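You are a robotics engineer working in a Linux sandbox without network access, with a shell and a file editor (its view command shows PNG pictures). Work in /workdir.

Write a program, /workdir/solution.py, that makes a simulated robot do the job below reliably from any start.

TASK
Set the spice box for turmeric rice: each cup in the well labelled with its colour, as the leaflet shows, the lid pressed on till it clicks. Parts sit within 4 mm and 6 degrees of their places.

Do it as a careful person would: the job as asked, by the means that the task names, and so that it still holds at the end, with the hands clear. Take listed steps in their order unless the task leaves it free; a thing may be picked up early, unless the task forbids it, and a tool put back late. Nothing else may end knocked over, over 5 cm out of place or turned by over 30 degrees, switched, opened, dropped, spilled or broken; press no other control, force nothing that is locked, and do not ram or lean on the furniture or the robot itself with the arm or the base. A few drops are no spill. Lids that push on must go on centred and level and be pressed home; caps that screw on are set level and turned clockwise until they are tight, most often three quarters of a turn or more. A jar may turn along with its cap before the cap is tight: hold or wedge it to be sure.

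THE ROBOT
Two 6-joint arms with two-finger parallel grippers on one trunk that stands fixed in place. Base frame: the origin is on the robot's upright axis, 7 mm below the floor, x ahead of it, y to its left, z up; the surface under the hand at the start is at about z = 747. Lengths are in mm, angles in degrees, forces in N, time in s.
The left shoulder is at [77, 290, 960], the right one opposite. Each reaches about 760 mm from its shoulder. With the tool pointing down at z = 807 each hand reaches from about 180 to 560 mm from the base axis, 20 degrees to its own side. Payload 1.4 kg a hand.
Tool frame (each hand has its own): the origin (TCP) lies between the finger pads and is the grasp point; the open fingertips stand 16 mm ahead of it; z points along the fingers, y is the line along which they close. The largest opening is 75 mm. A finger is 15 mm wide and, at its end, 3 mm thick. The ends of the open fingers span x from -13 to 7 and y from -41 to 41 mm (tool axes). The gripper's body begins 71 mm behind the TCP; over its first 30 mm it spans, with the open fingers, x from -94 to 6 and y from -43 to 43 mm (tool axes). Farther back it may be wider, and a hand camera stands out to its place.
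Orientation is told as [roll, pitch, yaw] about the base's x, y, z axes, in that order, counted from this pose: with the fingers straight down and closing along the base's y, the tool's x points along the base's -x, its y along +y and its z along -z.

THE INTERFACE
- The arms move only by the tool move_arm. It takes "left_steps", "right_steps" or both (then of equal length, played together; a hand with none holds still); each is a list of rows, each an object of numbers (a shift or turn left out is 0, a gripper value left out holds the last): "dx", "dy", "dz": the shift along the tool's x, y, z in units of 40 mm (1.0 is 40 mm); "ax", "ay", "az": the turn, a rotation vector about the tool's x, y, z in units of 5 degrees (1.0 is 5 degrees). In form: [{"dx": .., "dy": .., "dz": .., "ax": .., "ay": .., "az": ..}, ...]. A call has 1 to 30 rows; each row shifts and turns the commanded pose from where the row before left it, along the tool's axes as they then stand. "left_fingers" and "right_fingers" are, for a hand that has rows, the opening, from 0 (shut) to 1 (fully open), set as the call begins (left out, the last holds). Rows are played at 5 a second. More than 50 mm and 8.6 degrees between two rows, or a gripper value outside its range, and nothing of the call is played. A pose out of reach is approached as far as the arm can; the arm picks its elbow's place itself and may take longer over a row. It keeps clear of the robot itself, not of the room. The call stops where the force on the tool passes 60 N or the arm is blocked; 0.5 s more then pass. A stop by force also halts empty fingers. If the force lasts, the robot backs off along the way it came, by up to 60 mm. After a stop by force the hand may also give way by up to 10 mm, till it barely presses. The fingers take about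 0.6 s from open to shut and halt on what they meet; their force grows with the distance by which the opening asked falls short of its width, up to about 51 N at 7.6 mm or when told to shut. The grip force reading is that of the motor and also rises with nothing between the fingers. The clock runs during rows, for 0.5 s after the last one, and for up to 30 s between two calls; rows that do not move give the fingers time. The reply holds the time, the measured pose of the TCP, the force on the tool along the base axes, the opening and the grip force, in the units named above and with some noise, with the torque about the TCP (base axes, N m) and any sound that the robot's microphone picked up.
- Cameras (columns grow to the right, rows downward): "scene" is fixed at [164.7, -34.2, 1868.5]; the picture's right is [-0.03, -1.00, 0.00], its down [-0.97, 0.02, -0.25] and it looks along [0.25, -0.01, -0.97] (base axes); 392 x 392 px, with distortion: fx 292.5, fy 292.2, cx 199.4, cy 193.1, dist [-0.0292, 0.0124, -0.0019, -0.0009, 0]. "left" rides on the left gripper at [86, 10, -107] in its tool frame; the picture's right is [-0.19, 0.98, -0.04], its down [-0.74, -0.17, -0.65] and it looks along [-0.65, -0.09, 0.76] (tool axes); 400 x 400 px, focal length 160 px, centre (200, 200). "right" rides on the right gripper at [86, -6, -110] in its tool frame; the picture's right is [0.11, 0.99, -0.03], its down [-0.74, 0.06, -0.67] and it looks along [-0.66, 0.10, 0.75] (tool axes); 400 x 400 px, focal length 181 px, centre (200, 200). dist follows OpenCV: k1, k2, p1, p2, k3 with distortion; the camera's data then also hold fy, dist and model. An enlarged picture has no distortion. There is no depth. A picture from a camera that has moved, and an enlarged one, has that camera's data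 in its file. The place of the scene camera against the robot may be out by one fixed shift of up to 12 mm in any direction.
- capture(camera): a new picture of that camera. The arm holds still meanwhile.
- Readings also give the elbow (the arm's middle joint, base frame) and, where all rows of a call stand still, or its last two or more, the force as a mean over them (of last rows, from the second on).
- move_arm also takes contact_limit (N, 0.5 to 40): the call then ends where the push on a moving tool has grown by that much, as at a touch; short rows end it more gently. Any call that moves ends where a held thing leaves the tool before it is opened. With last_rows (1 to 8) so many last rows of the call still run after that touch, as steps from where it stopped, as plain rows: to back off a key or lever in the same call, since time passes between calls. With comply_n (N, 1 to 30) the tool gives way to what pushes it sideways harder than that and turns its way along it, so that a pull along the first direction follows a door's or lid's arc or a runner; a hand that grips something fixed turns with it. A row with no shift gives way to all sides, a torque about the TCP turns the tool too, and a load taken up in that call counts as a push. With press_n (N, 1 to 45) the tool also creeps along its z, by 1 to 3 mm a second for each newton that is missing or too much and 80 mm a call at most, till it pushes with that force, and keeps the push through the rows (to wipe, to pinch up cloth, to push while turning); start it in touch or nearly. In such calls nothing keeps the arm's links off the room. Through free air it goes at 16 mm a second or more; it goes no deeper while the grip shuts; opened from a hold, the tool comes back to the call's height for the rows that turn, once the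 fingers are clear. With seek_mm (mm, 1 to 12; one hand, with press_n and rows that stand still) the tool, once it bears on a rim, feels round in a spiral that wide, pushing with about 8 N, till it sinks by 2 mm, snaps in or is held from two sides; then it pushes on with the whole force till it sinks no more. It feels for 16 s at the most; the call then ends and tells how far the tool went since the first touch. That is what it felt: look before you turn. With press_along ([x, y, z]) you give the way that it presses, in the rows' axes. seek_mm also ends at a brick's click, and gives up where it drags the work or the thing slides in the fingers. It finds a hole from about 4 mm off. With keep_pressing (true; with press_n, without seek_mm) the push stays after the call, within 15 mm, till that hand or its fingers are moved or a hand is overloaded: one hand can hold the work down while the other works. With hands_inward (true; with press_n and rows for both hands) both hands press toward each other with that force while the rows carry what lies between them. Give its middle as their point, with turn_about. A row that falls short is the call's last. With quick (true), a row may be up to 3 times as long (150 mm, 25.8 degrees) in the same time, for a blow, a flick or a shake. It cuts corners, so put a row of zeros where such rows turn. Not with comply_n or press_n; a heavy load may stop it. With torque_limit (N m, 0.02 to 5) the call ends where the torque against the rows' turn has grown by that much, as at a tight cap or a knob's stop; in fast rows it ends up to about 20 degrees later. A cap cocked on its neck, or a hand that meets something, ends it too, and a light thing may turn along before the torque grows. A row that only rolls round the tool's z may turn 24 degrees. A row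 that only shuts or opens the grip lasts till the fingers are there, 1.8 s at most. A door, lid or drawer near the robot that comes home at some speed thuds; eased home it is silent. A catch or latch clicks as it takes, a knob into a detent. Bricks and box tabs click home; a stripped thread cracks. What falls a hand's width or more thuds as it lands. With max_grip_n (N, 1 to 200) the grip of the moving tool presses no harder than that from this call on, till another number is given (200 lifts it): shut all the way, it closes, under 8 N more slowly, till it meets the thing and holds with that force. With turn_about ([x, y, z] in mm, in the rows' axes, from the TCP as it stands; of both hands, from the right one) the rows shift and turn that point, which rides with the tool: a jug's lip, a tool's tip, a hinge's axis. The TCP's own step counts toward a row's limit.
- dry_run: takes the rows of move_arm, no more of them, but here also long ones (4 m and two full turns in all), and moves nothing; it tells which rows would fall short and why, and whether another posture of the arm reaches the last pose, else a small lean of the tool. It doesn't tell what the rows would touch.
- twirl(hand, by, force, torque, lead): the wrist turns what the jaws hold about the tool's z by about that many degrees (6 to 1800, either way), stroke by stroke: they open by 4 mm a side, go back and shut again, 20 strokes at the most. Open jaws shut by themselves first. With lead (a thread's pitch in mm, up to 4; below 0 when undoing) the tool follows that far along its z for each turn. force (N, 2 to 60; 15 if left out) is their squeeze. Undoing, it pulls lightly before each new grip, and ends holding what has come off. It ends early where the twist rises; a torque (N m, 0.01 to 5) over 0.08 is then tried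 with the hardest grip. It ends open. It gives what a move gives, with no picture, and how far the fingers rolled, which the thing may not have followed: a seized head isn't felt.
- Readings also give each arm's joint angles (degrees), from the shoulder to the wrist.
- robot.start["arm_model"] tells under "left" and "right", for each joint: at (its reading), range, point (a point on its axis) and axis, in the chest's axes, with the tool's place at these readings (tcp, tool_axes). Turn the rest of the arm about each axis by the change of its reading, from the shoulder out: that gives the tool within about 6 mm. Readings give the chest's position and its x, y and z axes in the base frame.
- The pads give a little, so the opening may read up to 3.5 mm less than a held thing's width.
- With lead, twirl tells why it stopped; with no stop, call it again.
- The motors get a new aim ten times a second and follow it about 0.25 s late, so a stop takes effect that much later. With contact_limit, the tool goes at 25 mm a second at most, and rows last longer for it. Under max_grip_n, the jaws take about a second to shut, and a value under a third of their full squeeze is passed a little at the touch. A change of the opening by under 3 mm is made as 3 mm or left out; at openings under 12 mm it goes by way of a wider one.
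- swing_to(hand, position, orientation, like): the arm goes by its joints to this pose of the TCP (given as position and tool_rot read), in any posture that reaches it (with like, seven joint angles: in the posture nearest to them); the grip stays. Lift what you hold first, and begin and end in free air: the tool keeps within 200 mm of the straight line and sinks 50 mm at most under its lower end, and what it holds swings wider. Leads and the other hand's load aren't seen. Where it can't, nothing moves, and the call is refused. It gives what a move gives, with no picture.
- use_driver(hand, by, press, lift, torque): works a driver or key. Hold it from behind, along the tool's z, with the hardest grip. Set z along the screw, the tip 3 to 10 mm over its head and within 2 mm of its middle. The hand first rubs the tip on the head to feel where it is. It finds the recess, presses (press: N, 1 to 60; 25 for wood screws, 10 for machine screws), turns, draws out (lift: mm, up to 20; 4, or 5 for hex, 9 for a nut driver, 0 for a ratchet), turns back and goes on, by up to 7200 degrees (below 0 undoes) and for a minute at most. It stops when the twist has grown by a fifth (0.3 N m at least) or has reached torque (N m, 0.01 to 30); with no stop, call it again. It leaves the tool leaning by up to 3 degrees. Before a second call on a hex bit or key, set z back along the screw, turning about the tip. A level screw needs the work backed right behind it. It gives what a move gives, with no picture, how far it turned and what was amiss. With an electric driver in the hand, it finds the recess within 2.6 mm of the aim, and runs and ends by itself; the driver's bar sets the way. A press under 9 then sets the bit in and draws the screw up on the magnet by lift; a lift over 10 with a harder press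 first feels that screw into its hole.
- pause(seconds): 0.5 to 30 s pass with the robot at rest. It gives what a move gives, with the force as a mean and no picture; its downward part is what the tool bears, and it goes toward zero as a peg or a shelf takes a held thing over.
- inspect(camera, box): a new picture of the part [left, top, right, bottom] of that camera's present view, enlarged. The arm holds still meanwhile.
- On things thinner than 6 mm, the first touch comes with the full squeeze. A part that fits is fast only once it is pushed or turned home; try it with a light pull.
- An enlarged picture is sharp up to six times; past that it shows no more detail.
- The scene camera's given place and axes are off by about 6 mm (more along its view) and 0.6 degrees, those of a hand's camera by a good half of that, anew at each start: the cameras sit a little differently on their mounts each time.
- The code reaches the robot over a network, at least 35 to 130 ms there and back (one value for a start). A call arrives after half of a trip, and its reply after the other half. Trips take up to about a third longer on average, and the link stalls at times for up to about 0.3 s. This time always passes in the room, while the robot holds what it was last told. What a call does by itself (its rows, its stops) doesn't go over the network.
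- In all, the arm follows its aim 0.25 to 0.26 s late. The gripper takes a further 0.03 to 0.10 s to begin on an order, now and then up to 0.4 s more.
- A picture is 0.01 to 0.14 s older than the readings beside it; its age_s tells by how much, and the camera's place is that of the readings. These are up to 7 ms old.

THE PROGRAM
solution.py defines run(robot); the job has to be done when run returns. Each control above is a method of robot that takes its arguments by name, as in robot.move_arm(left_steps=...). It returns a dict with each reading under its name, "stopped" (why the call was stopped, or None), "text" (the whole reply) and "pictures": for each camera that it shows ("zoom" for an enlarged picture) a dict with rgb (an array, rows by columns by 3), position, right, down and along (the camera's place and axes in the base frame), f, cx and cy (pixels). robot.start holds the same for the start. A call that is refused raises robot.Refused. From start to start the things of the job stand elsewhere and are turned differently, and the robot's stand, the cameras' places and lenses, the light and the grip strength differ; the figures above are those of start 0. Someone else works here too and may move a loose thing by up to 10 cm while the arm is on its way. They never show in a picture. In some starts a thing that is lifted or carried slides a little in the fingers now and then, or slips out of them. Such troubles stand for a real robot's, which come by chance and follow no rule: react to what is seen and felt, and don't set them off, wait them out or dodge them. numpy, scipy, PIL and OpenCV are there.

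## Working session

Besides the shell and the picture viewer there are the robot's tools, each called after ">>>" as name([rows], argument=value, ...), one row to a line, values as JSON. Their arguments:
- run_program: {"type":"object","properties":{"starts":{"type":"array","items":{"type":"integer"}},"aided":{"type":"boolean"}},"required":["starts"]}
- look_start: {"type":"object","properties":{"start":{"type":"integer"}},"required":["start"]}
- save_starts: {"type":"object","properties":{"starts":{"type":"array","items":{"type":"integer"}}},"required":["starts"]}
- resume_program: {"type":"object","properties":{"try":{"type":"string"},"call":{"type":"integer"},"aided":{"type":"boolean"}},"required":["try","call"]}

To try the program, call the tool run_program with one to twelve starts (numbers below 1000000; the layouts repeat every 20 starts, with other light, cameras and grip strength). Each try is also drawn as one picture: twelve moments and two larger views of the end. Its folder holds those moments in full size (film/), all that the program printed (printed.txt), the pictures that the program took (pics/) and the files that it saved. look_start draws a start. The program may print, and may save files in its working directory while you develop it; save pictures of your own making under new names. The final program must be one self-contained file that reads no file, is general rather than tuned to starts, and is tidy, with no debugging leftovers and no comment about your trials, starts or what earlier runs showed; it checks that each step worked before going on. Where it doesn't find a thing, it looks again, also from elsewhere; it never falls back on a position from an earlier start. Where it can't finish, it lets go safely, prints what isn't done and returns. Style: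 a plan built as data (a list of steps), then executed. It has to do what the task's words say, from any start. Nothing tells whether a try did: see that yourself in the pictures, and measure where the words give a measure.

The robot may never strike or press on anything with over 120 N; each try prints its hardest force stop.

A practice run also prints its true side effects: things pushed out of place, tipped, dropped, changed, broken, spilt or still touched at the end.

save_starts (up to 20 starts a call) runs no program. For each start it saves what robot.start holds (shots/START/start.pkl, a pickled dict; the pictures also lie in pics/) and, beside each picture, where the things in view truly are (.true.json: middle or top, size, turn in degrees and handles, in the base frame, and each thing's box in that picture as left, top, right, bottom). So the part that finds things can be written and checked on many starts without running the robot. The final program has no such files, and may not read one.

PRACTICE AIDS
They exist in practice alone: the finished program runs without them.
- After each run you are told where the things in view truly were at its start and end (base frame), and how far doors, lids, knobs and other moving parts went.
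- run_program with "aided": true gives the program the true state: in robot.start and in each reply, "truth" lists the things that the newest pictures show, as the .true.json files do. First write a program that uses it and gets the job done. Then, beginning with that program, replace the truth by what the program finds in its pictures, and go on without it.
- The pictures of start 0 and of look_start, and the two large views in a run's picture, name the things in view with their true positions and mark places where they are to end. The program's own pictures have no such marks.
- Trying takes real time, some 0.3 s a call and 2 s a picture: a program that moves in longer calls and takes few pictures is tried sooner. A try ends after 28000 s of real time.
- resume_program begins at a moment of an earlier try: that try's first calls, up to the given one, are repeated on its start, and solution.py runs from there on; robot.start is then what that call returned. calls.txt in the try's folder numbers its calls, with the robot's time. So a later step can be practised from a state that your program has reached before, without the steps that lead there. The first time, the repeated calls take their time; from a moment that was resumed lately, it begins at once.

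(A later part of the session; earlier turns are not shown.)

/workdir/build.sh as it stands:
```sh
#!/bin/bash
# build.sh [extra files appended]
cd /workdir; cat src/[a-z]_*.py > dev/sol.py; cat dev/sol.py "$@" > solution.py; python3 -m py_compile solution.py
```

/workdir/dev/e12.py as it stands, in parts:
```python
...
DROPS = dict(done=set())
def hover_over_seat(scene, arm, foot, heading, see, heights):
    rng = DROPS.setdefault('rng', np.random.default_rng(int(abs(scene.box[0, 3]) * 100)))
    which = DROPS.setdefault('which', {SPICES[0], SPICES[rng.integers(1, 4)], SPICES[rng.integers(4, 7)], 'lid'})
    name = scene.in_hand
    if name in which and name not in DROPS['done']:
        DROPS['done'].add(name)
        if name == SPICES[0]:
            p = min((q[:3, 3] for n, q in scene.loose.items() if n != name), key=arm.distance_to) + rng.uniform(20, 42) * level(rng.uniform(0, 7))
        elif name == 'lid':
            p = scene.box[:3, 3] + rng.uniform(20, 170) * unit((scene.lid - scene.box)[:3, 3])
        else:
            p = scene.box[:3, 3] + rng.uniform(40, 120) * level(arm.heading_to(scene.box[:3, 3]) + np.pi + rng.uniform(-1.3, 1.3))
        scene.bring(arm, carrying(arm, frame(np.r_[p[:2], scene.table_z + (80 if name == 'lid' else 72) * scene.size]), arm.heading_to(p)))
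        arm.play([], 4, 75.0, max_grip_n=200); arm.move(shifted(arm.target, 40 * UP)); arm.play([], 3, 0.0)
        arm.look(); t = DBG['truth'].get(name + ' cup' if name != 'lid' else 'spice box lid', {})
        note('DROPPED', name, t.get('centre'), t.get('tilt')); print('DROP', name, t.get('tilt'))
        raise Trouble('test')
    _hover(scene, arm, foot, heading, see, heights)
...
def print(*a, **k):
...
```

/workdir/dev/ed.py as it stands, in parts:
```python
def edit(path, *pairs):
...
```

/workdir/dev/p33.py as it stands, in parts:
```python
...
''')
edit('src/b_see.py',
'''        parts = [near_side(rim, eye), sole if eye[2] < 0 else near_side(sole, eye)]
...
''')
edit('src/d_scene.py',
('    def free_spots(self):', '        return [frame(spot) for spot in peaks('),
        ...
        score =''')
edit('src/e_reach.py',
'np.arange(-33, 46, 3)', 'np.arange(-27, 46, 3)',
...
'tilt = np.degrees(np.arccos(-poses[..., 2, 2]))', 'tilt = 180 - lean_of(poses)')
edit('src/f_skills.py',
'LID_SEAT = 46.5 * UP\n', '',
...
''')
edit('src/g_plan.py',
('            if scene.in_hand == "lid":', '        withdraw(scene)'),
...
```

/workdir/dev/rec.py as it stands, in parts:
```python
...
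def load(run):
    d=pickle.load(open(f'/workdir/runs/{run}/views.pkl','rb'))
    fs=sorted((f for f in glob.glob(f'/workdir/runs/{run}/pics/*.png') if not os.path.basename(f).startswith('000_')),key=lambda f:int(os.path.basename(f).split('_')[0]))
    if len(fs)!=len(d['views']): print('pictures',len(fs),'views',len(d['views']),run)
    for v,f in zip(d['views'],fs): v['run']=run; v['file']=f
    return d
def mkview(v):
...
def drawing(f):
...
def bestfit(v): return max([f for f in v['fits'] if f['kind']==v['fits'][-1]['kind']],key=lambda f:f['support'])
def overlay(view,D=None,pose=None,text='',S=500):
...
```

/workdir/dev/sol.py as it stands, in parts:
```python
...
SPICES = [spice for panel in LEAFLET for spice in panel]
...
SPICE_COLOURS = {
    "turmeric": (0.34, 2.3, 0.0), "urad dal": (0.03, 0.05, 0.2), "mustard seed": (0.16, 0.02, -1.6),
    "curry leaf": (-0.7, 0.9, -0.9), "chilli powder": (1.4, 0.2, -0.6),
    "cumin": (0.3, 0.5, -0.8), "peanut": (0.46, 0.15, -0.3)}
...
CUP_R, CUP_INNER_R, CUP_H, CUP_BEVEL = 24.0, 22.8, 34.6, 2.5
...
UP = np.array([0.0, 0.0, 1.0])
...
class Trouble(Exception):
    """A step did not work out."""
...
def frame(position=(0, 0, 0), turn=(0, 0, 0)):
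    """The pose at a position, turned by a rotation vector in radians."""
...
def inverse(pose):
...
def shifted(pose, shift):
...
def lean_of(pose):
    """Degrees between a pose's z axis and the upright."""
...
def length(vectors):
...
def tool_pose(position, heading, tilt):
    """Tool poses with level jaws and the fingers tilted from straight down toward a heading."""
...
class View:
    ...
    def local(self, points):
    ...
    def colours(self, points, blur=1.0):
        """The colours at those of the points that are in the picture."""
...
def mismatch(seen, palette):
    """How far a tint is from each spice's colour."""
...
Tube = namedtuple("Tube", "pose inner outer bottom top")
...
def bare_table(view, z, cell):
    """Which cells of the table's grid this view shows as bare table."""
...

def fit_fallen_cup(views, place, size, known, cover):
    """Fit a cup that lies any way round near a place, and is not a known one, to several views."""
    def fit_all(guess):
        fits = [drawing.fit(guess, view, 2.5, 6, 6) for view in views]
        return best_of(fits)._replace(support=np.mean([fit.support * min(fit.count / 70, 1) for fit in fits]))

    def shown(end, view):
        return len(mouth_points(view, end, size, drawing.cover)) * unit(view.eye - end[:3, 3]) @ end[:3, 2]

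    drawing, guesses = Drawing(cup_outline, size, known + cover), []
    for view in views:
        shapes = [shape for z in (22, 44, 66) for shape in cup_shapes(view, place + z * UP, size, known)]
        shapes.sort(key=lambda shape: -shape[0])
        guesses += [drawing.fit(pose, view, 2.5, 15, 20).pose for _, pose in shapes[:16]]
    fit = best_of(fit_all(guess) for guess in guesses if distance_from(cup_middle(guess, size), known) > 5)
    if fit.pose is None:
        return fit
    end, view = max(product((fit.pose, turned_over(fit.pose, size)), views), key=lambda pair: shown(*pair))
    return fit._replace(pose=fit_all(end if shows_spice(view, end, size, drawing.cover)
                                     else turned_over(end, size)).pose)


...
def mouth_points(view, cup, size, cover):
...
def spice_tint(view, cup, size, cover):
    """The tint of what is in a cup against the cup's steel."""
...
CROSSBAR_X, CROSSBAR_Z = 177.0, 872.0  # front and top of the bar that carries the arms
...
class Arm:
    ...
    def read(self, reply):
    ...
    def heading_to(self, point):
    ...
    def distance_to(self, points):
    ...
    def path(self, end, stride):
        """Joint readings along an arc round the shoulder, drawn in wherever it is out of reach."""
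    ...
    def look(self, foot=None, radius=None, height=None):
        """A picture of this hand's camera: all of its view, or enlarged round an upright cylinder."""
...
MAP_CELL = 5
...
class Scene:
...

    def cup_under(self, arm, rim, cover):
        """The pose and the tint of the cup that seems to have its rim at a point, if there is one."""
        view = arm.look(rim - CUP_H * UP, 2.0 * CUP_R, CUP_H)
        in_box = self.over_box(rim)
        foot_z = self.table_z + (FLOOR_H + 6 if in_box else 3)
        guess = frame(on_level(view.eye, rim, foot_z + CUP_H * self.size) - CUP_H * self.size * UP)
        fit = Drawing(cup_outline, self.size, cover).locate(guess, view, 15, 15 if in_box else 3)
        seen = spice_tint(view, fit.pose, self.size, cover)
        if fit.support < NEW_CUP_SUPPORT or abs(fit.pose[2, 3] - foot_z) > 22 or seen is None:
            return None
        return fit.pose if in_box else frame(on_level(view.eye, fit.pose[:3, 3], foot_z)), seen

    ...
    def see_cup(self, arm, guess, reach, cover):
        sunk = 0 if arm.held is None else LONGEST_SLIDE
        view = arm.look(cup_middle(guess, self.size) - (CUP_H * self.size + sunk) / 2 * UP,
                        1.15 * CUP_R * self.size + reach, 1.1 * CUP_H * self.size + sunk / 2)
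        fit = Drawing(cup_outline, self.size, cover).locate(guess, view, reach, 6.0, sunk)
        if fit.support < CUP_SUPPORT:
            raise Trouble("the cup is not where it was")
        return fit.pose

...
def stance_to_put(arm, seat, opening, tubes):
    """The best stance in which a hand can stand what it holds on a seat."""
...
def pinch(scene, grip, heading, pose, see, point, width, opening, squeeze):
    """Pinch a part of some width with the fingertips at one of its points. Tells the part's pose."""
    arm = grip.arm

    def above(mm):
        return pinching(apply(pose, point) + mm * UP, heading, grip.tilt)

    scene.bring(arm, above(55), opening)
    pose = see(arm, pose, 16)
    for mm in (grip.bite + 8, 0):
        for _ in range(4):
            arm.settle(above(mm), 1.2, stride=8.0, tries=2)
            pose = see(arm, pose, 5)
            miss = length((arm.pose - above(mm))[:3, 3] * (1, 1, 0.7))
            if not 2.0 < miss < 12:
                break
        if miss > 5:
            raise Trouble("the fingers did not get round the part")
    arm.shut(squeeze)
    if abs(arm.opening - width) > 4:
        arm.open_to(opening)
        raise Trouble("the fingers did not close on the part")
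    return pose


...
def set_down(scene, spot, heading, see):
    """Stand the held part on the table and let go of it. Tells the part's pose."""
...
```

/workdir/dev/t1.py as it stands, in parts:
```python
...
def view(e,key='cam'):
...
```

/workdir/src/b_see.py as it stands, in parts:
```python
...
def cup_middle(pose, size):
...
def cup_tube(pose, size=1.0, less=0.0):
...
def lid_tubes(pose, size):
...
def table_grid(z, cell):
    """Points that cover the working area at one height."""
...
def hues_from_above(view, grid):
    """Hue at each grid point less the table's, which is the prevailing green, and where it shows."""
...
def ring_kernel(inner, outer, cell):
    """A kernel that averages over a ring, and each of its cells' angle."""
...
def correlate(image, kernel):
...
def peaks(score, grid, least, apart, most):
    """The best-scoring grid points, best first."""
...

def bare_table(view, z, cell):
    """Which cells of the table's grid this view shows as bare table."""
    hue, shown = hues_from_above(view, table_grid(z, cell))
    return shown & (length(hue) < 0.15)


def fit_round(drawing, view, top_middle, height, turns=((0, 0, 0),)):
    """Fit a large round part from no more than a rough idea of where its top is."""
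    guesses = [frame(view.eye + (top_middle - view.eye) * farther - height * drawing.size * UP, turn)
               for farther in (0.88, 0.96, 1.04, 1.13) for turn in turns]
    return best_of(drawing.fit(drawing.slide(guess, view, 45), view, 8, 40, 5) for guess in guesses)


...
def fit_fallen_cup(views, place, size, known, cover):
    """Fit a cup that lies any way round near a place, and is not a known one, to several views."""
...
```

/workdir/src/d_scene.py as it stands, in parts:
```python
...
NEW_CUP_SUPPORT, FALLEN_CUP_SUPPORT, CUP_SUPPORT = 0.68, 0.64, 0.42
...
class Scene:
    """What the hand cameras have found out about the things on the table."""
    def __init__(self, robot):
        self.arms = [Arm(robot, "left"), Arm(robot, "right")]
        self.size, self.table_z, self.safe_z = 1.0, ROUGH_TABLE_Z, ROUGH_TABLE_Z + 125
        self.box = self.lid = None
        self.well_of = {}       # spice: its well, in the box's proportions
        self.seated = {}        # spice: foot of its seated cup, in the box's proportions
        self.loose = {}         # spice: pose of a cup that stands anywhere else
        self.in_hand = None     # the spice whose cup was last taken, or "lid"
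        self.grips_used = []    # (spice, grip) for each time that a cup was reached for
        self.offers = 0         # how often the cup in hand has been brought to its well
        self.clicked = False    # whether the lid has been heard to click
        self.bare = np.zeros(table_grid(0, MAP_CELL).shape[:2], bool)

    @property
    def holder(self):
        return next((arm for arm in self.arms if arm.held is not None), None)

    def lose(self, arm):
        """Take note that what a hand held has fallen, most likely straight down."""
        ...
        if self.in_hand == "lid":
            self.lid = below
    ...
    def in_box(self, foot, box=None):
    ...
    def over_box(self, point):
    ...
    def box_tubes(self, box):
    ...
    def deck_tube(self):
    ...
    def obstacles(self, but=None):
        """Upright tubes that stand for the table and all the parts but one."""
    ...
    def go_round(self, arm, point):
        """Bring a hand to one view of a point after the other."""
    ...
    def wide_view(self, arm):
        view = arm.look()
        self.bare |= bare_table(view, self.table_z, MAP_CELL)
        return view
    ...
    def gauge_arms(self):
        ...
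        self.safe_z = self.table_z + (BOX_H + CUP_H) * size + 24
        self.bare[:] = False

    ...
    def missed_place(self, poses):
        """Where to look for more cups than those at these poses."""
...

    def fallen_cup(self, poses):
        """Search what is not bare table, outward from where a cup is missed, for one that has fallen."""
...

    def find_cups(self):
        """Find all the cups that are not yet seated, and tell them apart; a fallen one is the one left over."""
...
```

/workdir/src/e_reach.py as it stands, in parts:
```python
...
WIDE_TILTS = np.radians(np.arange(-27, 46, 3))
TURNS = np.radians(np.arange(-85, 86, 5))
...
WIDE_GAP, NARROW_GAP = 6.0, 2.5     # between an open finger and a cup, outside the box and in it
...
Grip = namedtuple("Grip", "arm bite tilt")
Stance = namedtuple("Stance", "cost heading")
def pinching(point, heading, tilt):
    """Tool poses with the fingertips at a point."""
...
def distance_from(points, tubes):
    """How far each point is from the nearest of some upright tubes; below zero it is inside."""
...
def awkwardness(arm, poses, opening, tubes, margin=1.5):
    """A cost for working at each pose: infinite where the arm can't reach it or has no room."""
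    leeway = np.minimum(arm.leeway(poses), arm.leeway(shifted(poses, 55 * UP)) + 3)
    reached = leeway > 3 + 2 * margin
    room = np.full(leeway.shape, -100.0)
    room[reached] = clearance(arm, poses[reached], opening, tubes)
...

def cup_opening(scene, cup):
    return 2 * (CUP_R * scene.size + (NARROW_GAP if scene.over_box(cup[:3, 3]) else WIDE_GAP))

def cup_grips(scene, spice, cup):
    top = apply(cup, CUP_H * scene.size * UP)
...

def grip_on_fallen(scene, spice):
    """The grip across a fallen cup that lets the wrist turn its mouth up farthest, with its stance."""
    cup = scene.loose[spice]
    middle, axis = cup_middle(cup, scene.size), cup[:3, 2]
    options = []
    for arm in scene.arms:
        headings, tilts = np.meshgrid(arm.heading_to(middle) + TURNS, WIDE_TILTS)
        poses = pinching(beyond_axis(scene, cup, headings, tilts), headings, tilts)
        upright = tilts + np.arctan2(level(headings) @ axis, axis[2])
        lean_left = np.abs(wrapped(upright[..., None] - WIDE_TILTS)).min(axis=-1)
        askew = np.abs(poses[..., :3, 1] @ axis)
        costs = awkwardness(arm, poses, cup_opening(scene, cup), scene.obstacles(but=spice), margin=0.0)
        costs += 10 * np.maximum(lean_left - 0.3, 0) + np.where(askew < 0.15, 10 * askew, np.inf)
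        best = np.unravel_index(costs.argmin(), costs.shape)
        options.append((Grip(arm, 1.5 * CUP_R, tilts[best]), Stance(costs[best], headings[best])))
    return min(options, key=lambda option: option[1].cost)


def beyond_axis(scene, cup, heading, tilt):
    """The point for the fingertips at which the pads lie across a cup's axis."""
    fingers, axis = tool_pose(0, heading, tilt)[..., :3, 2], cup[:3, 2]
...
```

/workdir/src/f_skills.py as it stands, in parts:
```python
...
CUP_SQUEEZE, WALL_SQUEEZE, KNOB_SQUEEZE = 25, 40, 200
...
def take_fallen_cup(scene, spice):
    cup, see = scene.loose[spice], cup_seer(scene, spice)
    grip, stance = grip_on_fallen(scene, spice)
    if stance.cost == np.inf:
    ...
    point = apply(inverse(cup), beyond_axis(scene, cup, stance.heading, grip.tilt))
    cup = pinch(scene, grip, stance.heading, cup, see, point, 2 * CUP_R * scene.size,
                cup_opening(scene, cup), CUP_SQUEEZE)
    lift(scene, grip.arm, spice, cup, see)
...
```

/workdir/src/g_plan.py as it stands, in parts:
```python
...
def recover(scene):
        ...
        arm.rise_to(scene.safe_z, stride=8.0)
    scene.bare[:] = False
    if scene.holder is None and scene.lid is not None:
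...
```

```bash
cd /workdir && for r in 107 116 102; do echo "== $r"; grep -E "DROPPED|!!|fit_fallen|grip_on_fallen" runs/025_start$r/log.txt | grep -vE "!! (place_cup|take_fallen|find_cups|seat_cup|fit_lid)|pinch the cup is" | awk '/fit_fallen/{split($0,a,"sup "); if (a[2]+0<0.615) next} {print}' | sed -E 's/ +/ /g; s/fit_fallen_cup//; s/the fingers did not get round the part/FINGERS/; s/the cup is not where it was/LOST/' | cut -c1-95 | head -$([ $r = 107 ] && echo 6 || echo 17); done
```

```text
== 107
[97] DROPPED turmeric [474.0, -81.0, 767.0] 90
[266]  4 views at [422. -65. 741.]: sup 0.84 middle [475. -73. 766.] lean 90
[266] grip_on_fallen ((left, 36.00, 0.58), (3.69, -1.43))
[322] !! see_cup LOST cup sup 0.20/180 at [299. 62.6 750. ] lean 1.9
[367] !! see_cup LOST cup sup 0.42/185 at [206.7 106.2 743.2] lean 2.3
[414] !! see_cup LOST cup sup 0.22/185 at [206.3 106.9 744.3] lean 3.3
== 116
[85] !! settle the right arm was stopped: stopped in row 6 (right hand): the held thing left th
[161] DROPPED turmeric [354.0, -402.0, 750.0] 180
[430] !! recover a cup was not found cup sup 0.79/108 at [ 594.3 -667.8 765.8] lean 64.2
[696] !! recover a cup was not found cup sup 0.78/105 at [ 594.2 -661.2 773.6] lean 64.5
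[928]  4 views at [ 665. -345. 738.]: sup 0.65 middle [ 695. -288. 758.] lean 130
[928] grip_on_fallen ((left, 36.00, -0.47), (inf, -2.23))
[1099]  4 views at [ 709. -288. 738.]: sup 0.64 middle [ 674. -251. 785.] lean 126
[1195]  4 views at [800. -95. 738.]: sup 0.64 middle [ 835. -115. 802.] lean 90
[1195] grip_on_fallen ((left, 36.00, -0.47), (inf, -1.98))
[1359]  4 views at [ 837. -133. 738.]: sup 0.64 middle [ 832. -102. 815.] lean 98
[1399]  4 views at [710. -30. 738.]: sup 0.63 middle [628. -21. 793.] lean 131
[1407]  4 views at [ 675. -330. 738.]: sup 0.66 middle [ 691. -261. 763.] lean 52
[1407] grip_on_fallen ((right, 36.00, 0.63), (8.74, 0.06))
[1424] !! see_cup LOST cup sup 0.39/113 at [ 679.5 -259.6 757.7] lean 40.6
== 102
[100] DROPPED turmeric [529.0, -94.0, 764.0] 90
[291]  4 views at [460. -65. 733.]: sup 0.69 middle [525. -83. 761.] lean 90
[291] grip_on_fallen ((left, 36.00, 0.68), (18.80, -0.34))
[301] !! pinch FINGERS cup sup 0.76/133 at [510.4 -74.3 760.7] lean 88.8
[474]  4 views at [508. -75. 733.]: sup 0.84 middle [527. -81. 762.] lean 89
[474] grip_on_fallen ((right, 36.00, 0.52), (13.69, -0.35))
[483] !! pinch FINGERS cup sup 0.78/128 at [512.4 -72.6 758.1] lean 89.1
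[647]  4 views at [510. -72. 733.]: sup 0.85 middle [524. -85. 762.] lean 89
[647] grip_on_fallen ((right, 36.00, 0.21), (7.66, -0.26))
[842]  4 views at [333. -60. 733.]: sup 0.84 middle [347. -53. 760.] lean 90
[842] grip_on_fallen ((right, 36.00, -0.16), (3.68, 0.71))
[1120] DROPPED mustard seed [375.0, 130.0, 776.0] 94
[1287]  4 views at [352. 152. 733.]: sup 0.86 middle [365. 139. 779.] lean 93
[1287] grip_on_fallen ((left, 36.00, -0.21), (5.42, -0.75))
[1526] DROPPED chilli powder [255.0, 68.0, 760.0] 90
[1690]  4 views at [319. 80. 733.]: sup 0.68 middle [249. 72. 764.] lean 91
[1690] grip_on_fallen ((left, 36.00, -0.42), (2.01, 0.08))
```

```bash
cd /workdir && dev/L 025_start107 282 372 | grep -E "TRUTH|find_cups t|pinch \.|settle|set_down|LOST|!! see" | cut -c1-110 | head -20; dev/L 025_start116 161 430 | grep fit_fallen | awk '{printf "%s %s %s %s| ", $6,$7,$8,$11}'; echo; cd dev; python3 - <<'EOF'
from rec import *
ims=[]
V=load('025_start107')['views']
for v in [v for v in V if v['n'] in (322,367,414)]:
    ims.append(overlay(mkview(v),drawing(bestfit(v)),bestfit(v)['pose'],str(v['n']),300))
V=load('025_start116')['views'];bare=0
W=[v for v in V if 161<v['n']<430 and 'wide_view' in v['who']]
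for v in W: bare=bare|bare_table(mkview(v),v['table_z'],MAP_CELL)
im=np.stack([bare*200]*3,-1).astype(np.uint8);im[int((354-200)/5),int((-402+760)/5)]=(255,0,0)
S=Image.new('RGB',(900,690));S.paste(Image.fromarray(im[::-1,::-1]).resize((900,390),0),(0,300))
for i,x in enumerate(ims): S.paste(x,(300*i,0))
S.save('/tmp/m.png')
EOF
```

```text
[285] settle left err [-0.59 0.38 0.44] rot [0.21 0.01 0.04]
[286] TRUTH turmeric cup [473.0, -81.0, 815.0] tilt 90 yaw -173.0
[286] >> set_down_mouth_up . turmeric
[286] >> set_down . [285. 85. 740.8] -1.55 .
[291] settle left err [ 1.31 -2.23 -0.5 ] rot [-0.81 -0.23 -0.04]
[298] set_down done [285.9 79.9 735.2]
[298] set_down_mouth_up done None
[302] TRUTH turmeric cup [291.0, 74.0, 757.0] tilt 0 yaw -117.0
[318] find_cups turm [-6. -5. 4.] urad [-3. 3. -0.] must [ 1. 7. -0.] curr [-1. 3. -0.] chil [-4. 6. -0.] cumi
[318] >> pinch . (left, 17.00, 0.26) -0.80 [284.5 69.2 743.8] . [ 0. 0. 16.54] 46.54 58.54 25
[322] TRUTH turmeric cup [212.0, 102.0, 757.0] tilt 0 yaw -117.0
[322] !! see_cup the cup is not where it was cup sup 0.20/180 at [299. 62.6 750. ] lean 1.9
[364] find_cups turm [-4. 3. 4.] urad [-3. 3. -0.] must [ 1. 7. -0.] curr [-1. 3. -0.] chil [-3. 6. -0.] cumi 
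[364] >> pinch . (left, 17.00, 0.10) -0.22 [207.6 105.1 743.8] . [ 0. 0. 16.54] 46.54 58.54 25
[367] !! see_cup the cup is not where it was cup sup 0.42/185 at [206.7 106.2 743.2] lean 2.3
[ 429. -334. 0.54| [ 430. -340. 0.52| [ 485. -450. 0.46| [ 515. -350. 0.48| [ 430. -160. 0.45| [ 580. -395. 0.47| [ 470. -570. 0.45| [ 665. -345. 0.57| [ 475. -270. 0.43| [ 620. -460. 0.41| [ 510. -135. 0.41| [ 625. -550. 0.47| [ 555. -595. 0.52| 
```

View /tmp/m.png

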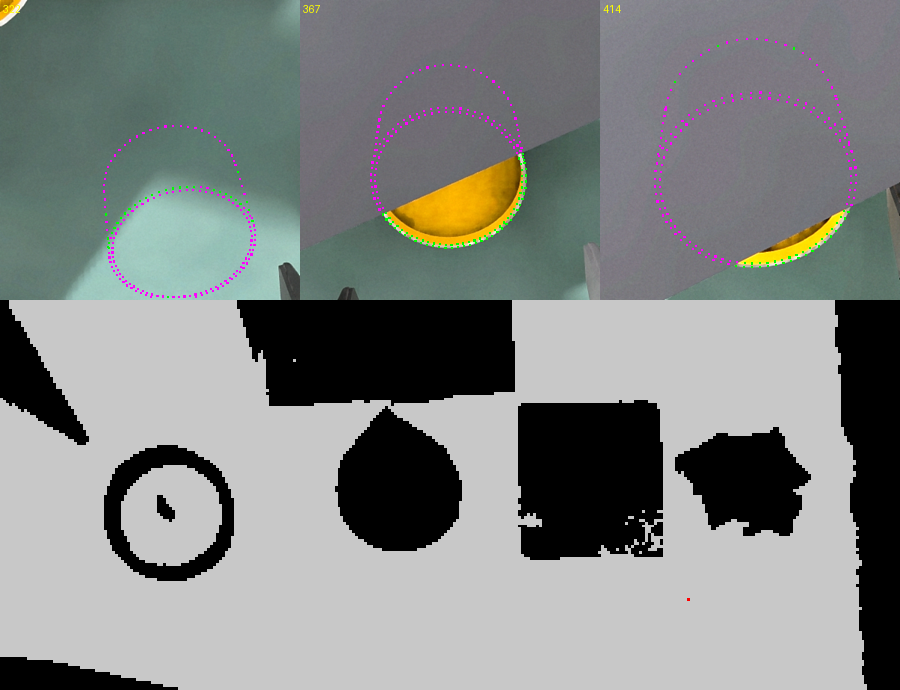

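```bash
cd /workdir/dev && cat > p34.py <<'EOF'
from ed import edit
edit('src/b_see.py',
('def bare_table(view, z, cell):', 'def fit_round('),
'''def bare_table(view, z, cell):
    """Which cells of the table's grid this view shows as bare table, and which it shows at all."""
    hue, shown = hues_from_above(view, table_grid(z, cell))
    return shown & (length(hue) < 0.15), shown


''')
edit('src/d_scene.py',
'''        self.bare = np.zeros(table_grid(0, MAP_CELL).shape[:2], bool)
''', '''        self.map = np.zeros((2, *table_grid(0, MAP_CELL).shape[:2]))  # times seen bare, times seen
''',
'''    def lose(self, arm):''', '''    @property
    def bare(self):
        return self.map[0] > 0.3 * self.map[1]

    def lose(self, arm):''',
'self.bare |= bare_table(', 'self.map += bare_table(',
'self.bare[:] = False', 'self.map[:] = 0',
('    def fallen_cup(self, poses):', '    def find_cups(self):'),
'''    def covered_places(self, start, known):
        """Places near a start where something else than the known tubes covers the table, lone ones first."""
        grid = table_grid(self.table_z, MAP_CELL)
        covered = (self.map[1] - self.map[0]) / (self.map[1] + 1)
        here, around = (correlate(covered, ring_kernel(-MAP_CELL, k * CUP_R, MAP_CELL)[0]) for k in (1, 3))
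        score = 2 * (here - around) - length(grid - start) / 400
        usable = (here > 0.15) & (distance_from(grid, known + lid_tubes(self.lid, self.size)) > 15)
        return peaks(np.where(usable, score, -1.0), grid, -0.8, 70, 12)

    def fallen_cup(self, poses):
        """The pose of a cup that has fallen, and is none of those at these poses."""
        start, seated = self.missed_place(poses), [self.in_box(foot) for foot in self.seated.values()]
        known = [cup_tube(pose, self.size, less=-1.5) for pose in poses + seated]
        for place in [start] + self.covered_places(start, known):
            arm = min(self.arms, key=lambda arm: arm.distance_to(place))
            views = [arm.look(place, 85, 60) for _ in self.go_round(arm, place + CUP_H * UP)]
            fit = fit_fallen_cup(views, place, self.size, known, self.box_tubes(self.box) + [self.deck_tube()])
            if len(views) > 2 and fit.support > FALLEN_CUP_SUPPORT:
                middle = cup_middle(fit.pose, self.size)
                lies_flat = (lean_of(fit.pose) + 10) % 90 < 20 and middle[2] < self.table_z + 1.6 * CUP_R
                if lies_flat or self.over_box(middle) or fit.support > NEW_CUP_SUPPORT:
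                    return fit.pose
        raise Trouble("a cup was not found")

''')
edit('src/g_plan.py', 'scene.bare[:] = False', 'scene.map[:] = 0')
edit('src/e_reach.py',
'''    reached = leeway > 3 + 2 * margin
''', '''    reached = (leeway > 3 + 2 * margin) & ((poses @ arm.mount)[..., 0, 3] > CROSSBAR_X)
''',
'''where the arm can't reach it or has no room."""''', '''where the arm lacks reach, room or a view."""''',
('def grip_on_fallen(scene, spice):', 'def beyond_axis('),
'''def grip_on_fallen(scene, spice):
    """The grip on a fallen cup that lets the wrist turn its mouth up farthest: grip, stance and width.

    Where there is no room to pinch its sides, it is taken by its ends.
    """
    cup, tubes, options = scene.loose[spice], scene.obstacles(but=spice), []
    for arm, width in product(scene.arms, (2 * CUP_R, CUP_H)):
        headings, tilts = np.meshgrid(arm.heading_to(cup[:3, 3]) + TURNS, WIDE_TILTS)
        poses = pinching(beyond_axis(scene, cup, headings, tilts), headings, tilts)
        held = inverse(poses) @ cup
        lean_left = lean_of(tool_pose(0, 0, WIDE_TILTS) @ held[..., None, :, :]).min(axis=-1)
        askew = length(held[..., (0, 2) if width == CUP_H else (1,), 2])
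        costs = awkwardness(arm, poses, cup_opening(scene, cup, width), tubes, margin=0.0)
        costs += np.maximum(lean_left - 18, 0) / 6 + np.where(askew < 0.15, 10 * askew, np.inf)
        best = np.unravel_index(costs.argmin(), costs.shape)
        options.append((Grip(arm, 1.5 * CUP_R, tilts[best]), Stance(costs[best], headings[best]), width))
    return min(options, key=lambda option: option[1].cost)


''',
('def cup_opening(scene, cup):', 'def cup_grips('),
'''def cup_opening(scene, cup, width=2 * CUP_R):
    return width * scene.size + 2 * (NARROW_GAP if scene.over_box(cup[:3, 3]) else WIDE_GAP)


''')
edit('src/f_skills.py',
'grip, stance = grip_on_fallen', 'grip, stance, width = grip_on_fallen',
'''point, 2 * CUP_R * scene.size,
                cup_opening(scene, cup), CUP_SQUEEZE)''', '''point, width * scene.size,
                cup_opening(scene, cup, width), CUP_SQUEEZE)''')
EOF
python3 p34.py; cd .. && ./build.sh && cd dev && cat > t20.py <<'EOF'
from rec import *
class R: start=pickle.load(open('/workdir/shots/7/start.pkl','rb'))
sc=Scene(R);sc.table_z=741;sc.box=frame((498,128,741));sc.lid=frame((674,389,741))
for x in (185,200,215,240,270):
    out=[]
    for y in (-400,-290,-200,-100,0,100,200,290):
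        g=cup_grips(sc,'x',frame((x,y,744)));k=min(g,key=lambda k:g[k].cost,default=None)
        out.append('   -    ' if k is None else '%s%4.1f/%2d'%(k.arm.name[0],g[k].cost,len(g)))
    print(x,*out)
EOF
python3 t20.py
```

```text
185    -     l 4.9/ 2 l 1.0/21 l 1.0/37 l 1.2/42 r 1.0/37 r 1.0/21 r 4.9/ 2
200    -     l 2.9/ 4 l 0.9/21 l 0.9/42 l 1.0/42 r 0.9/42 r 0.9/21 r 2.9/ 4
215 r 2.5/12 l 2.8/ 6 l 0.7/33 l 0.8/42 l 0.9/42 r 0.8/42 r 0.7/33 r 2.8/ 6
240 r 0.4/32 r 0.8/23 r 0.3/54 l 0.1/62 l 0.1/64 l 0.1/62 l 0.3/54 l 0.8/23
270 r 0.1/32 r 0.2/40 l 0.1/52 l 0.0/64 l 0.0/64 l 0.0/64 l 0.1/52 l 0.2/40
```

```bash
cd /workdir && sed -i 's/return self.map\[0\] > 0.3 \* self.map\[1\]/return self.map[0] > 0/' src/d_scene.py && python3 - <<'EOF'
s=open('dev/e12.py').read()
s=s.replace("    if name in which and","""    if name == next(s for s in SPICES if s not in which) and name not in DROPS['done']:
        DROPS['done'].add(name)
        spot = frame((200, arm.outward * rng.uniform(-60, 120), scene.table_z)); st = stance_to_put(arm, spot, 60, scene.obstacles(but=name))
        if st.cost < np.inf:
            set_down(scene, spot, st.heading, see); scene.loose[name] = shifted(spot, (85, 0, 0)); raise Trouble('near bar')
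    if name in which and""")
open('dev/e12.py','w').write(s)
EOF
./build.sh dev/dbg.py dev/e12.py
```

```text
(no output)
```

>>> run_program(starts=[107,104,113,116], aided=true)

```text
start 107: the program ran to its end; ended at 2619 s after 2259 calls; force stops 0; side effects: none; picture: runs/026_start107/film.png
truly, at the start (base frame, mm): spice box middle [498.0, 128.0, 764.0], turned -9.0 degrees; turmeric cup middle [405.0, -242.0, 761.0], turned 101.0 degrees; mustard seed cup middle [568.0, -289.0, 761.0], turned -87.0 degrees; urad dal cup middle [432.0, -112.0, 761.0], turned 78.0 degrees; chilli powder cup middle [572.0, -135.0, 761.0], turned -57.0 degrees; curry leaf cup middle [412.0, -174.0, 761.0], turned 120.0 degrees; peanut cup middle [469.0, -258.0, 761.0], turned -133.0 degrees; cumin cup middle [520.0, -177.0, 761.0], turned 169.0 degrees; spice box lid middle [674.0, 389.0, 761.0], turned -90.0 degrees; napkin middle [497.0, -500.0, 763.0], its own corners [[499.0, -481.0, 740.0], [479.0, -598.0, 748.0], [515.0, -617.0, 740.0], [582.0, -389.0, 740.0]], 30% lying open; spice cup tray middle [507.0, -183.0, 746.0], turned -100.0 degrees
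truly, at the end (base frame, mm): spice box middle [498.0, 128.0, 764.0], turned -9.0 degrees; turmeric cup middle [556.0, 150.0, 768.0], turned 117.0 degrees; mustard seed cup middle [508.0, 189.0, 768.0], turned 85.0 degrees; urad dal cup middle [451.0, 165.0, 768.0], turned 180.0 degrees; chilli powder cup middle [441.0, 105.0, 768.0], turned -53.0 degrees; curry leaf cup middle [489.0, 67.0, 768.0], turned 81.0 degrees; peanut cup middle [548.0, 89.0, 768.0], turned -80.0 degrees; cumin cup middle [497.0, 128.0, 768.0], turned -135.0 degrees; spice box lid middle [498.0, 128.0, 803.0], turned -120.0 degrees; napkin middle [497.0, -500.0, 763.0], its own corners [[499.0, -481.0, 740.0], [479.0, -598.0, 748.0], [515.0, -617.0, 740.0], [582.0, -389.0, 740.0]], 30% lying open; spice cup tray middle [507.0, -183.0, 746.0], turned -100.0 degrees
DROP turmeric 180
turmeric: test
turmeric: the cup is not where it was
DROP urad dal 180
urad dal: test
DROP cumin 1
cumin: test
cumin: the cup is not where it was
DROP lid 0
press the lid on till it clicks: test
The spice box is set and its lid has clicked.

start 104: the program ran to its end; ended at 2674 s after 1400 calls; force stops 0; side effects: none; picture: runs/026_start104/film.png
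truly, at the start (base frame, mm): spice box middle [416.0, 198.0, 768.0], turned 143.0 degrees; turmeric cup middle [552.0, -116.0, 764.0], turned -22.0 degrees; mustard seed cup middle [474.0, -2.0, 764.0], turned 53.0 degrees; urad dal cup middle [640.0, -185.0, 764.0], turned -136.0 degrees; chilli powder cup middle [614.0, 17.0, 764.0], turned 8.0 degrees; curry leaf cup middle [488.0, -168.0, 764.0], turned -126.0 degrees; peanut cup middle [490.0, -93.0, 764.0], turned -89.0 degrees; cumin cup middle [553.0, -183.0, 764.0], turned -5.0 degrees; spice box lid middle [382.0, 533.0, 765.0], turned -54.0 degrees; napkin middle [631.0, -369.0, 766.0], its own corners [[628.0, -351.0, 744.0], [644.0, -469.0, 752.0], [683.0, -476.0, 744.0], [678.0, -238.0, 744.0]], 30% lying open
truly, at the end (base frame, mm): spice box middle [416.0, 198.0, 768.0], turned 143.0 degrees; turmeric cup middle [626.0, 145.0, 760.0], turned 14.0 degrees; mustard seed cup middle [474.0, -2.0, 764.0], turned 54.0 degrees; urad dal cup middle [640.0, -185.0, 764.0], turned -136.0 degrees; chilli powder cup middle [619.0, 19.0, 764.0], turned -22.0 degrees; curry leaf cup middle [488.0, -168.0, 764.0], turned -125.0 degrees; peanut cup middle [491.0, -93.0, 764.0], turned -89.0 degrees; cumin cup middle [553.0, -183.0, 764.0], turned -5.0 degrees; spice box lid middle [382.0, 533.0, 765.0], turned -54.0 degrees; napkin middle [631.0, -369.0, 766.0], its own corners [[628.0, -351.0, 744.0], [644.0, -469.0, 752.0], [683.0, -476.0, 744.0], [678.0, -238.0, 744.0]], 30% lying open
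DROP turmeric 90
turmeric: test
turmeric: the cup is not where it was
turmeric: a cup was not found
turmeric: a cup was not found
turmeric: the fingers did not get round the part
turmeric: the cup is not where it was
turmeric: the cup is not where it was
Not done: turmeric; urad dal; mustard seed; curry leaf; chilli powder;

start 113: the program ran to its end; ended at 1673 s after 1570 calls; force stops 0; side effects: none; picture: runs/026_start113/film.png
truly, at the start (base frame, mm): spice box middle [579.0, 85.0, 760.0], turned -7.0 degrees; turmeric cup middle [524.0, -208.0, 756.0], turned 82.0 degrees; mustard seed cup middle [441.0, -98.0, 756.0], turned -30.0 degrees; urad dal cup middle [596.0, -155.0, 756.0], turned 23.0 degrees; chilli powder cup middle [435.0, -263.0, 756.0], turned -111.0 degrees; curry leaf cup middle [578.0, -277.0, 756.0], turned -151.0 degrees; peanut cup middle [495.0, -296.0, 756.0], turned 44.0 degrees; cumin cup middle [451.0, -197.0, 756.0], turned 134.0 degrees; spice box lid middle [498.0, 384.0, 756.0], turned -176.0 degrees; napkin middle [488.0, -486.0, 757.0], its own corners [[490.0, -467.0, 735.0], [469.0, -585.0, 742.0], [505.0, -604.0, 735.0], [573.0, -376.0, 735.0]], 30% lying open; spice cup tray middle [514.0, -207.0, 740.0], turned -100.0 degrees
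truly, at the end (base frame, mm): spice box middle [579.0, 85.0, 760.0], turned -7.0 degrees; turmeric cup middle [579.0, 85.0, 764.0], turned 144.0 degrees; mustard seed cup middle [587.0, 150.0, 764.0], turned 0.0 degrees; urad dal cup middle [526.0, 125.0, 764.0], turned 77.0 degrees; chilli powder cup middle [519.0, 59.0, 764.0], turned -112.0 degrees; curry leaf cup middle [570.0, 19.0, 764.0], turned -120.0 degrees; peanut cup middle [632.0, 45.0, 764.0], turned 127.0 degrees; cumin cup middle [640.0, 110.0, 764.0], turned -166.0 degrees; spice box lid middle [579.0, 85.0, 803.0], turned 122.0 degrees; napkin middle [488.0, -486.0, 757.0], its own corners [[490.0, -467.0, 735.0], [469.0, -585.0, 742.0], [505.0, -604.0, 735.0], [573.0, -376.0, 735.0]], 30% lying open; spice cup tray middle [514.0, -207.0, 740.0], turned -100.0 degrees
DROP turmeric 90
turmeric: test
urad dal: the left arm was stopped: stopped in row 6 (left hand): the 
DROP mustard seed 24
mustard seed: test
DROP cumin 8
cumin: test
cumin: the left arm was stopped: stopped in row 6 (left hand): the hel
DROP lid 7
press the lid on till it clicks: test
The spice box is set and its lid has clicked.

start 116: the program ran to its end; ended at 660 s after 556 calls; force stops 0; side effects: none; picture: runs/026_start116/film.png
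truly, at the start (base frame, mm): spice box middle [537.0, 84.0, 758.0], turned -93.0 degrees; turmeric cup middle [618.0, -146.0, 754.0], turned 58.0 degrees; mustard seed cup middle [542.0, -293.0, 754.0], turned 39.0 degrees; urad dal cup middle [446.0, -236.0, 754.0], turned 26.0 degrees; chilli powder cup middle [542.0, -214.0, 754.0], turned -147.0 degrees; curry leaf cup middle [451.0, -302.0, 754.0], turned -148.0 degrees; peanut cup middle [622.0, -301.0, 754.0], turned 88.0 degrees; cumin cup middle [469.0, -137.0, 754.0], turned -137.0 degrees; spice box lid middle [491.0, 465.0, 755.0], turned 121.0 degrees; napkin middle [521.0, -496.0, 755.0], its own corners [[521.0, -478.0, 733.0], [515.0, -597.0, 741.0], [553.0, -611.0, 733.0], [592.0, -376.0, 733.0]], 30% lying open; spice cup tray middle [547.0, -236.0, 739.0], turned -89.0 degrees
truly, at the end (base frame, mm): spice box middle [537.0, 84.0, 758.0], turned -93.0 degrees; turmeric cup middle [537.0, 84.0, 762.0], turned 110.0 degrees; mustard seed cup middle [502.0, 29.0, 772.0], turned 106.0 degrees; urad dal cup middle [573.0, 140.0, 762.0], turned 115.0 degrees; chilli powder cup middle [542.0, -214.0, 754.0], turned -147.0 degrees; curry leaf cup middle [450.0, -302.0, 754.0], turned -148.0 degrees; peanut cup middle [622.0, -301.0, 754.0], turned 88.0 degrees; cumin cup middle [469.0, -137.0, 754.0], turned -137.0 degrees; spice box lid middle [491.0, 465.0, 755.0], turned 121.0 degrees; napkin middle [521.0, -496.0, 755.0], its own corners [[521.0, -478.0, 733.0], [515.0, -597.0, 741.0], [553.0, -611.0, 733.0], [592.0, -376.0, 733.0]], 30% lying open; spice cup tray middle [547.0, -236.0, 739.0], turned -89.0 degrees
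DROP turmeric 0
turmeric: test
urad dal: the left arm was stopped: out of reach
mustard seed: the cup is not where it was
DROP mustard seed 73
mustard seed: test
mustard seed: the cup is not where it was
mustard seed: the cup is not where it was
mustard seed: the cup is not where it was
mustard seed: the cup is not where it was
mustard seed: the cup is not where it was
Not done: mustard seed; curry leaf; chilli powder; cumin; peanut; chec
```

```bash
cd /workdir && cat > dev/F <<'EOF'
#!/bin/bash
grep -E "DROPPED|!!|fit_fallen|grip_on_fallen|best_assign" /workdir/runs/$1/log.txt | grep -vE "!! (place_cup|take_fallen|find_cups|seat_cup|fit_lid)|pinch the cup is" | awk '/fit_fallen/{split($0,a,"sup "); if (a[2]+0<0.615) next} {print}' | sed -E 's/ +/ /g; s/fit_fallen_cup//; s/the fingers did not get round the part/FINGERS/; s/the cup is not where it was/LOST/; s/array//g; s/best_assignment//' | cut -c1-100 | sed -n "$2"
EOF
chmod +x dev/F; dev/F 026_start107 2,16p; echo; dev/F 026_start104 3,22p | grep -v lead; echo; dev/F 026_start116 4,16p | grep -v lead
```

```text
[50]  (([0, 3, 5, 1, 6, 4, 2]), 'lead 0.49', ([0.79, 0.03, 0.08, 0.09, 0.39, 0.07, 0.08]))
[100] DROPPED turmeric [290.0, -31.0, 757.0] 180
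[290]  4 views at [285. -25. 740.]: sup 0.82 middle [290. -24. 755.] lean 179
[290]  (([6, 1, 4, 0, 5, 3, 2]), 'lead 0.47', ([0. , 0.03, 0.1 , 0.08, 0.4 , 0.07, 0.09]))
[290] grip_on_fallen ((left, 36.00, -0.42), (15.98, -2.09), 48.00)
[295] !! see_cup LOST cup sup 0.30/138 at [279.2 -11.6 780.3] lean 175.8
[461]  4 views at [290. -24. 740.]: sup 0.86 middle [258. -87. 755.] lean 179
[461]  (([6, 1, 4, 0, 5, 3, 2]), 'lead 0.47', ([0. , 0.04, 0.09, 0.08, 0.42, 0.07, 0.09]))
[461] grip_on_fallen ((right, 36.00, -0.47), (15.92, -0.66), 48.00)
[582]  (([3, 1, 4, 0, 5, 2, 6]), 'lead 0.04', ([1.22, 0.04, 0.09, 0.08, 0.42, 0.24, 0.39]))
[731] DROPPED urad dal [374.0, 277.0, 757.0] 180
[930]  4 views at [320. 45. 740.]: sup 0.82 middle [317. 46. 765.] lean 91
[946]  4 views at [370. 300. 740.]: sup 0.85 middle [368. 284. 758.] lean 179
[946]  (([4, 3, 0, 2, 5, 1]), 'lead 0.00', ([0. , 0.11, 0.07, 0.41, 0. , 0.11]))
[946] grip_on_fallen ((left, 36.00, 0.52), (3.74, -2.22), 48.00)

[99] DROPPED turmeric [654.0, 239.0, 767.0] 90
[156] !! see_cup LOST cup sup 0.00/0 at [367.8 140.4 737.1] lean 7.3
[430] !! recover a cup was not found cup sup 0.69/172 at [692. 6.3 783.9] lean 141.6
[701] !! recover a cup was not found cup sup 0.57/168 at [703.1 7.7 777.2] lean 140.2
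[976]  4 views at [670. 240. 740.]: sup 0.72 middle [653. 236. 765.] lean 90
[976] grip_on_fallen ((left, 36.00, 0.79), (3.64, -1.09), 48.00)
[982] !! pinch FINGERS cup sup 0.51/166 at [674.4 188.5 757.5] lean 80.4
[1120] !! see_cup LOST cup sup 0.41/78 at [336.8 210. 734.1] lean 9.3
[1392]  4 views at [675. 210. 740.]: sup 0.78 middle [657. 208. 765.] lean 90
[1392] grip_on_fallen ((left, 36.00, 0.58), (13.40, 0.08), 34.60)
[1398] !! see_cup LOST cup sup 0.40/187 at [668.9 199.1 771.3] lean 89.9

[276] !! set_down the left arm was stopped: out of reach cup sup 0.78/186 at [286.5 -79.6 788.2] lea
[355] !! see_cup LOST cup sup 0.23/186 at [274.2 -67.4 739.7] lean 6.9
[405] DROPPED mustard seed [502.0, 29.0, 772.0] 73
[435] !! see_cup LOST cup sup 0.25/157 at [492.9 36. 754.2] lean 9.8
[465] !! see_cup LOST cup sup 0.35/150 at [500.3 36.7 739.8] lean 15.6
[495] !! see_cup LOST cup sup 0.38/149 at [500.5 36.9 740.1] lean 15.9
[525] !! see_cup LOST cup sup 0.27/152 at [498.7 37.9 745.1] lean 15.1
```

```bash
cd /workdir && grep -B3 -m1 "out of reach" runs/026_start116/log.txt | cut -c1-330 | head -3; grep -h -B1 -m1 "out of reach" runs/025_start107/log.txt | cut -c1-330 | head -1; cd dev && cat > t21.py <<'EOF'
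from rec import *
D=[]
for run in sorted(glob.glob('/workdir/runs/01[4-9]*')+glob.glob('/workdir/runs/02[013-9]*')):
    if not os.path.exists(run+'/views.pkl'): continue
    for v in load(os.path.basename(run))['views']:
        if 'cup_under' in v['who'] and v['fits'] and v['truth']:
            f=bestfit(v)
            if f['support']<.68: continue
            C=[(length(np.subtract(x['centre'],cup_middle(f['pose'],v['size']))),n[:-4],x['tilt']) for n,x in v['truth'].items() if n.endswith(' cup')]
            if not C or min(C)[0]>28 or min(C)[2]>10: continue
            view=mkview(v);cup=f['pose'];size=v['size'];t=spice_tint(view,cup,size,[Tube(*c) for c in f['cover']])
            if t is None: print('none',v['run'],v['n'],min(C)); continue
            mouth,k=mouth_points(view,cup,size,()),view.focal/view.local(cup[:3,3])[2]
            fine,coarse=(view.colours(mouth,mm*k)+4 for mm in (.35,1.3))
            D.append((v['run'],v['n'],min(C)[1],t,np.median(np.abs(np.log(fine.sum(1)/coarse.sum(1)))),fine.mean(0)-4))
pickle.dump(D,open('/tmp/tints.pkl','wb'))
for s in SPICES:
    X=np.array([np.r_[d[3],np.log(d[4])] for d in D if d[2]==s]);print(s[:5],len(X),X.min(0),np.median(X,0),X.max(0),X.std(0))
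print([(d[0],d[2],d[3].round(2),d[5].round()) for d in D if SPICES[mismatch(d[3],SPICE_COLOURS).argmin()]!=d[2]][:6])
EOF
python3 t21.py
```

```text
[273]    see_held top in tool [-6.17 -1.06 -1.16] lean 0.7
[273] >> seat_cup . urad dal 0.66
[273] >> set_down . [200.  -20.3 738.4] -2.29 .
[505]    see_cup cup sup 0.99/186 at [205.9 104.3 741.4] lean 0.5
turme 82 [ 0.21  1.1  -0.32 -5.35] [ 0.32  2.2  -0.02 -4.9 ] [ 0.55  4.02  0.86 -4.36] [0.09 0.75 0.26 0.21]
urad  127 [ 0.01 -0.03 -0.06 -2.67] [ 0.03  0.06  0.27 -2.28] [ 0.2   0.09  0.87 -1.81] [0.03 0.02 0.15 0.21]
musta 140 [ 0.13 -0.09 -2.15 -2.51] [ 0.15  0.03 -1.57 -1.78] [ 0.33  0.1  -1.03 -1.29] [0.03 0.03 0.2  0.2 ]
curry 153 [-0.81  0.73 -1.27 -3.42] [-0.68  0.82 -0.97 -3.14] [-0.52  1.17 -0.42 -2.84] [0.05 0.09 0.18 0.12]
chill 161 [ 1.19 -0.44 -0.93 -4.9 ] [ 1.32  0.36 -0.61 -4.42] [ 1.62  1.19  0.24 -3.94] [0.1  0.37 0.16 0.16]
cumin 175 [-0.01  0.24 -1.21 -3.05] [ 0.28  0.52 -0.74 -2.18] [ 0.43  0.6  -0.06 -1.86] [0.03 0.07 0.17 0.24]
peanu 189 [ 0.39  0.03 -0.63 -2.64] [ 0.44  0.18 -0.28 -2.36] [ 0.53  0.29 -0.1  -2.14] [0.03 0.08 0.12 0.09]
[('019_start103', 'turmeric', array([ 0.31,  1.1 , -0.04], dtype=float32), array([147., 100.,  28.], dtype=float32)), ('020_start103', 'turmeric', array([ 0.32,  1.11, -0.05], dtype=float32), array([148., 101.,  28.], dtype=float32)), ('021_start103', 'turmeric', array([ 0.32,  1.12, -0.04], dtype=float32), array([148., 101.,  28.], dtype=float32)), ('023_start103', 'turmeric', array([ 0.33,  1.11, -0.05], dtype=float32), array([148., 101.,  28.], dtype=float32)), ('024_start101', 'cumin', array([-0.01,  0.24, -0.15], dtype=float32), array([46., 32., 17.], dtype=float32)), ('026_start113', 'cumin', array([ 0.43,  0.45, -0.06], dtype=float32), array([69., 52., 27.], dtype=float32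))]
```

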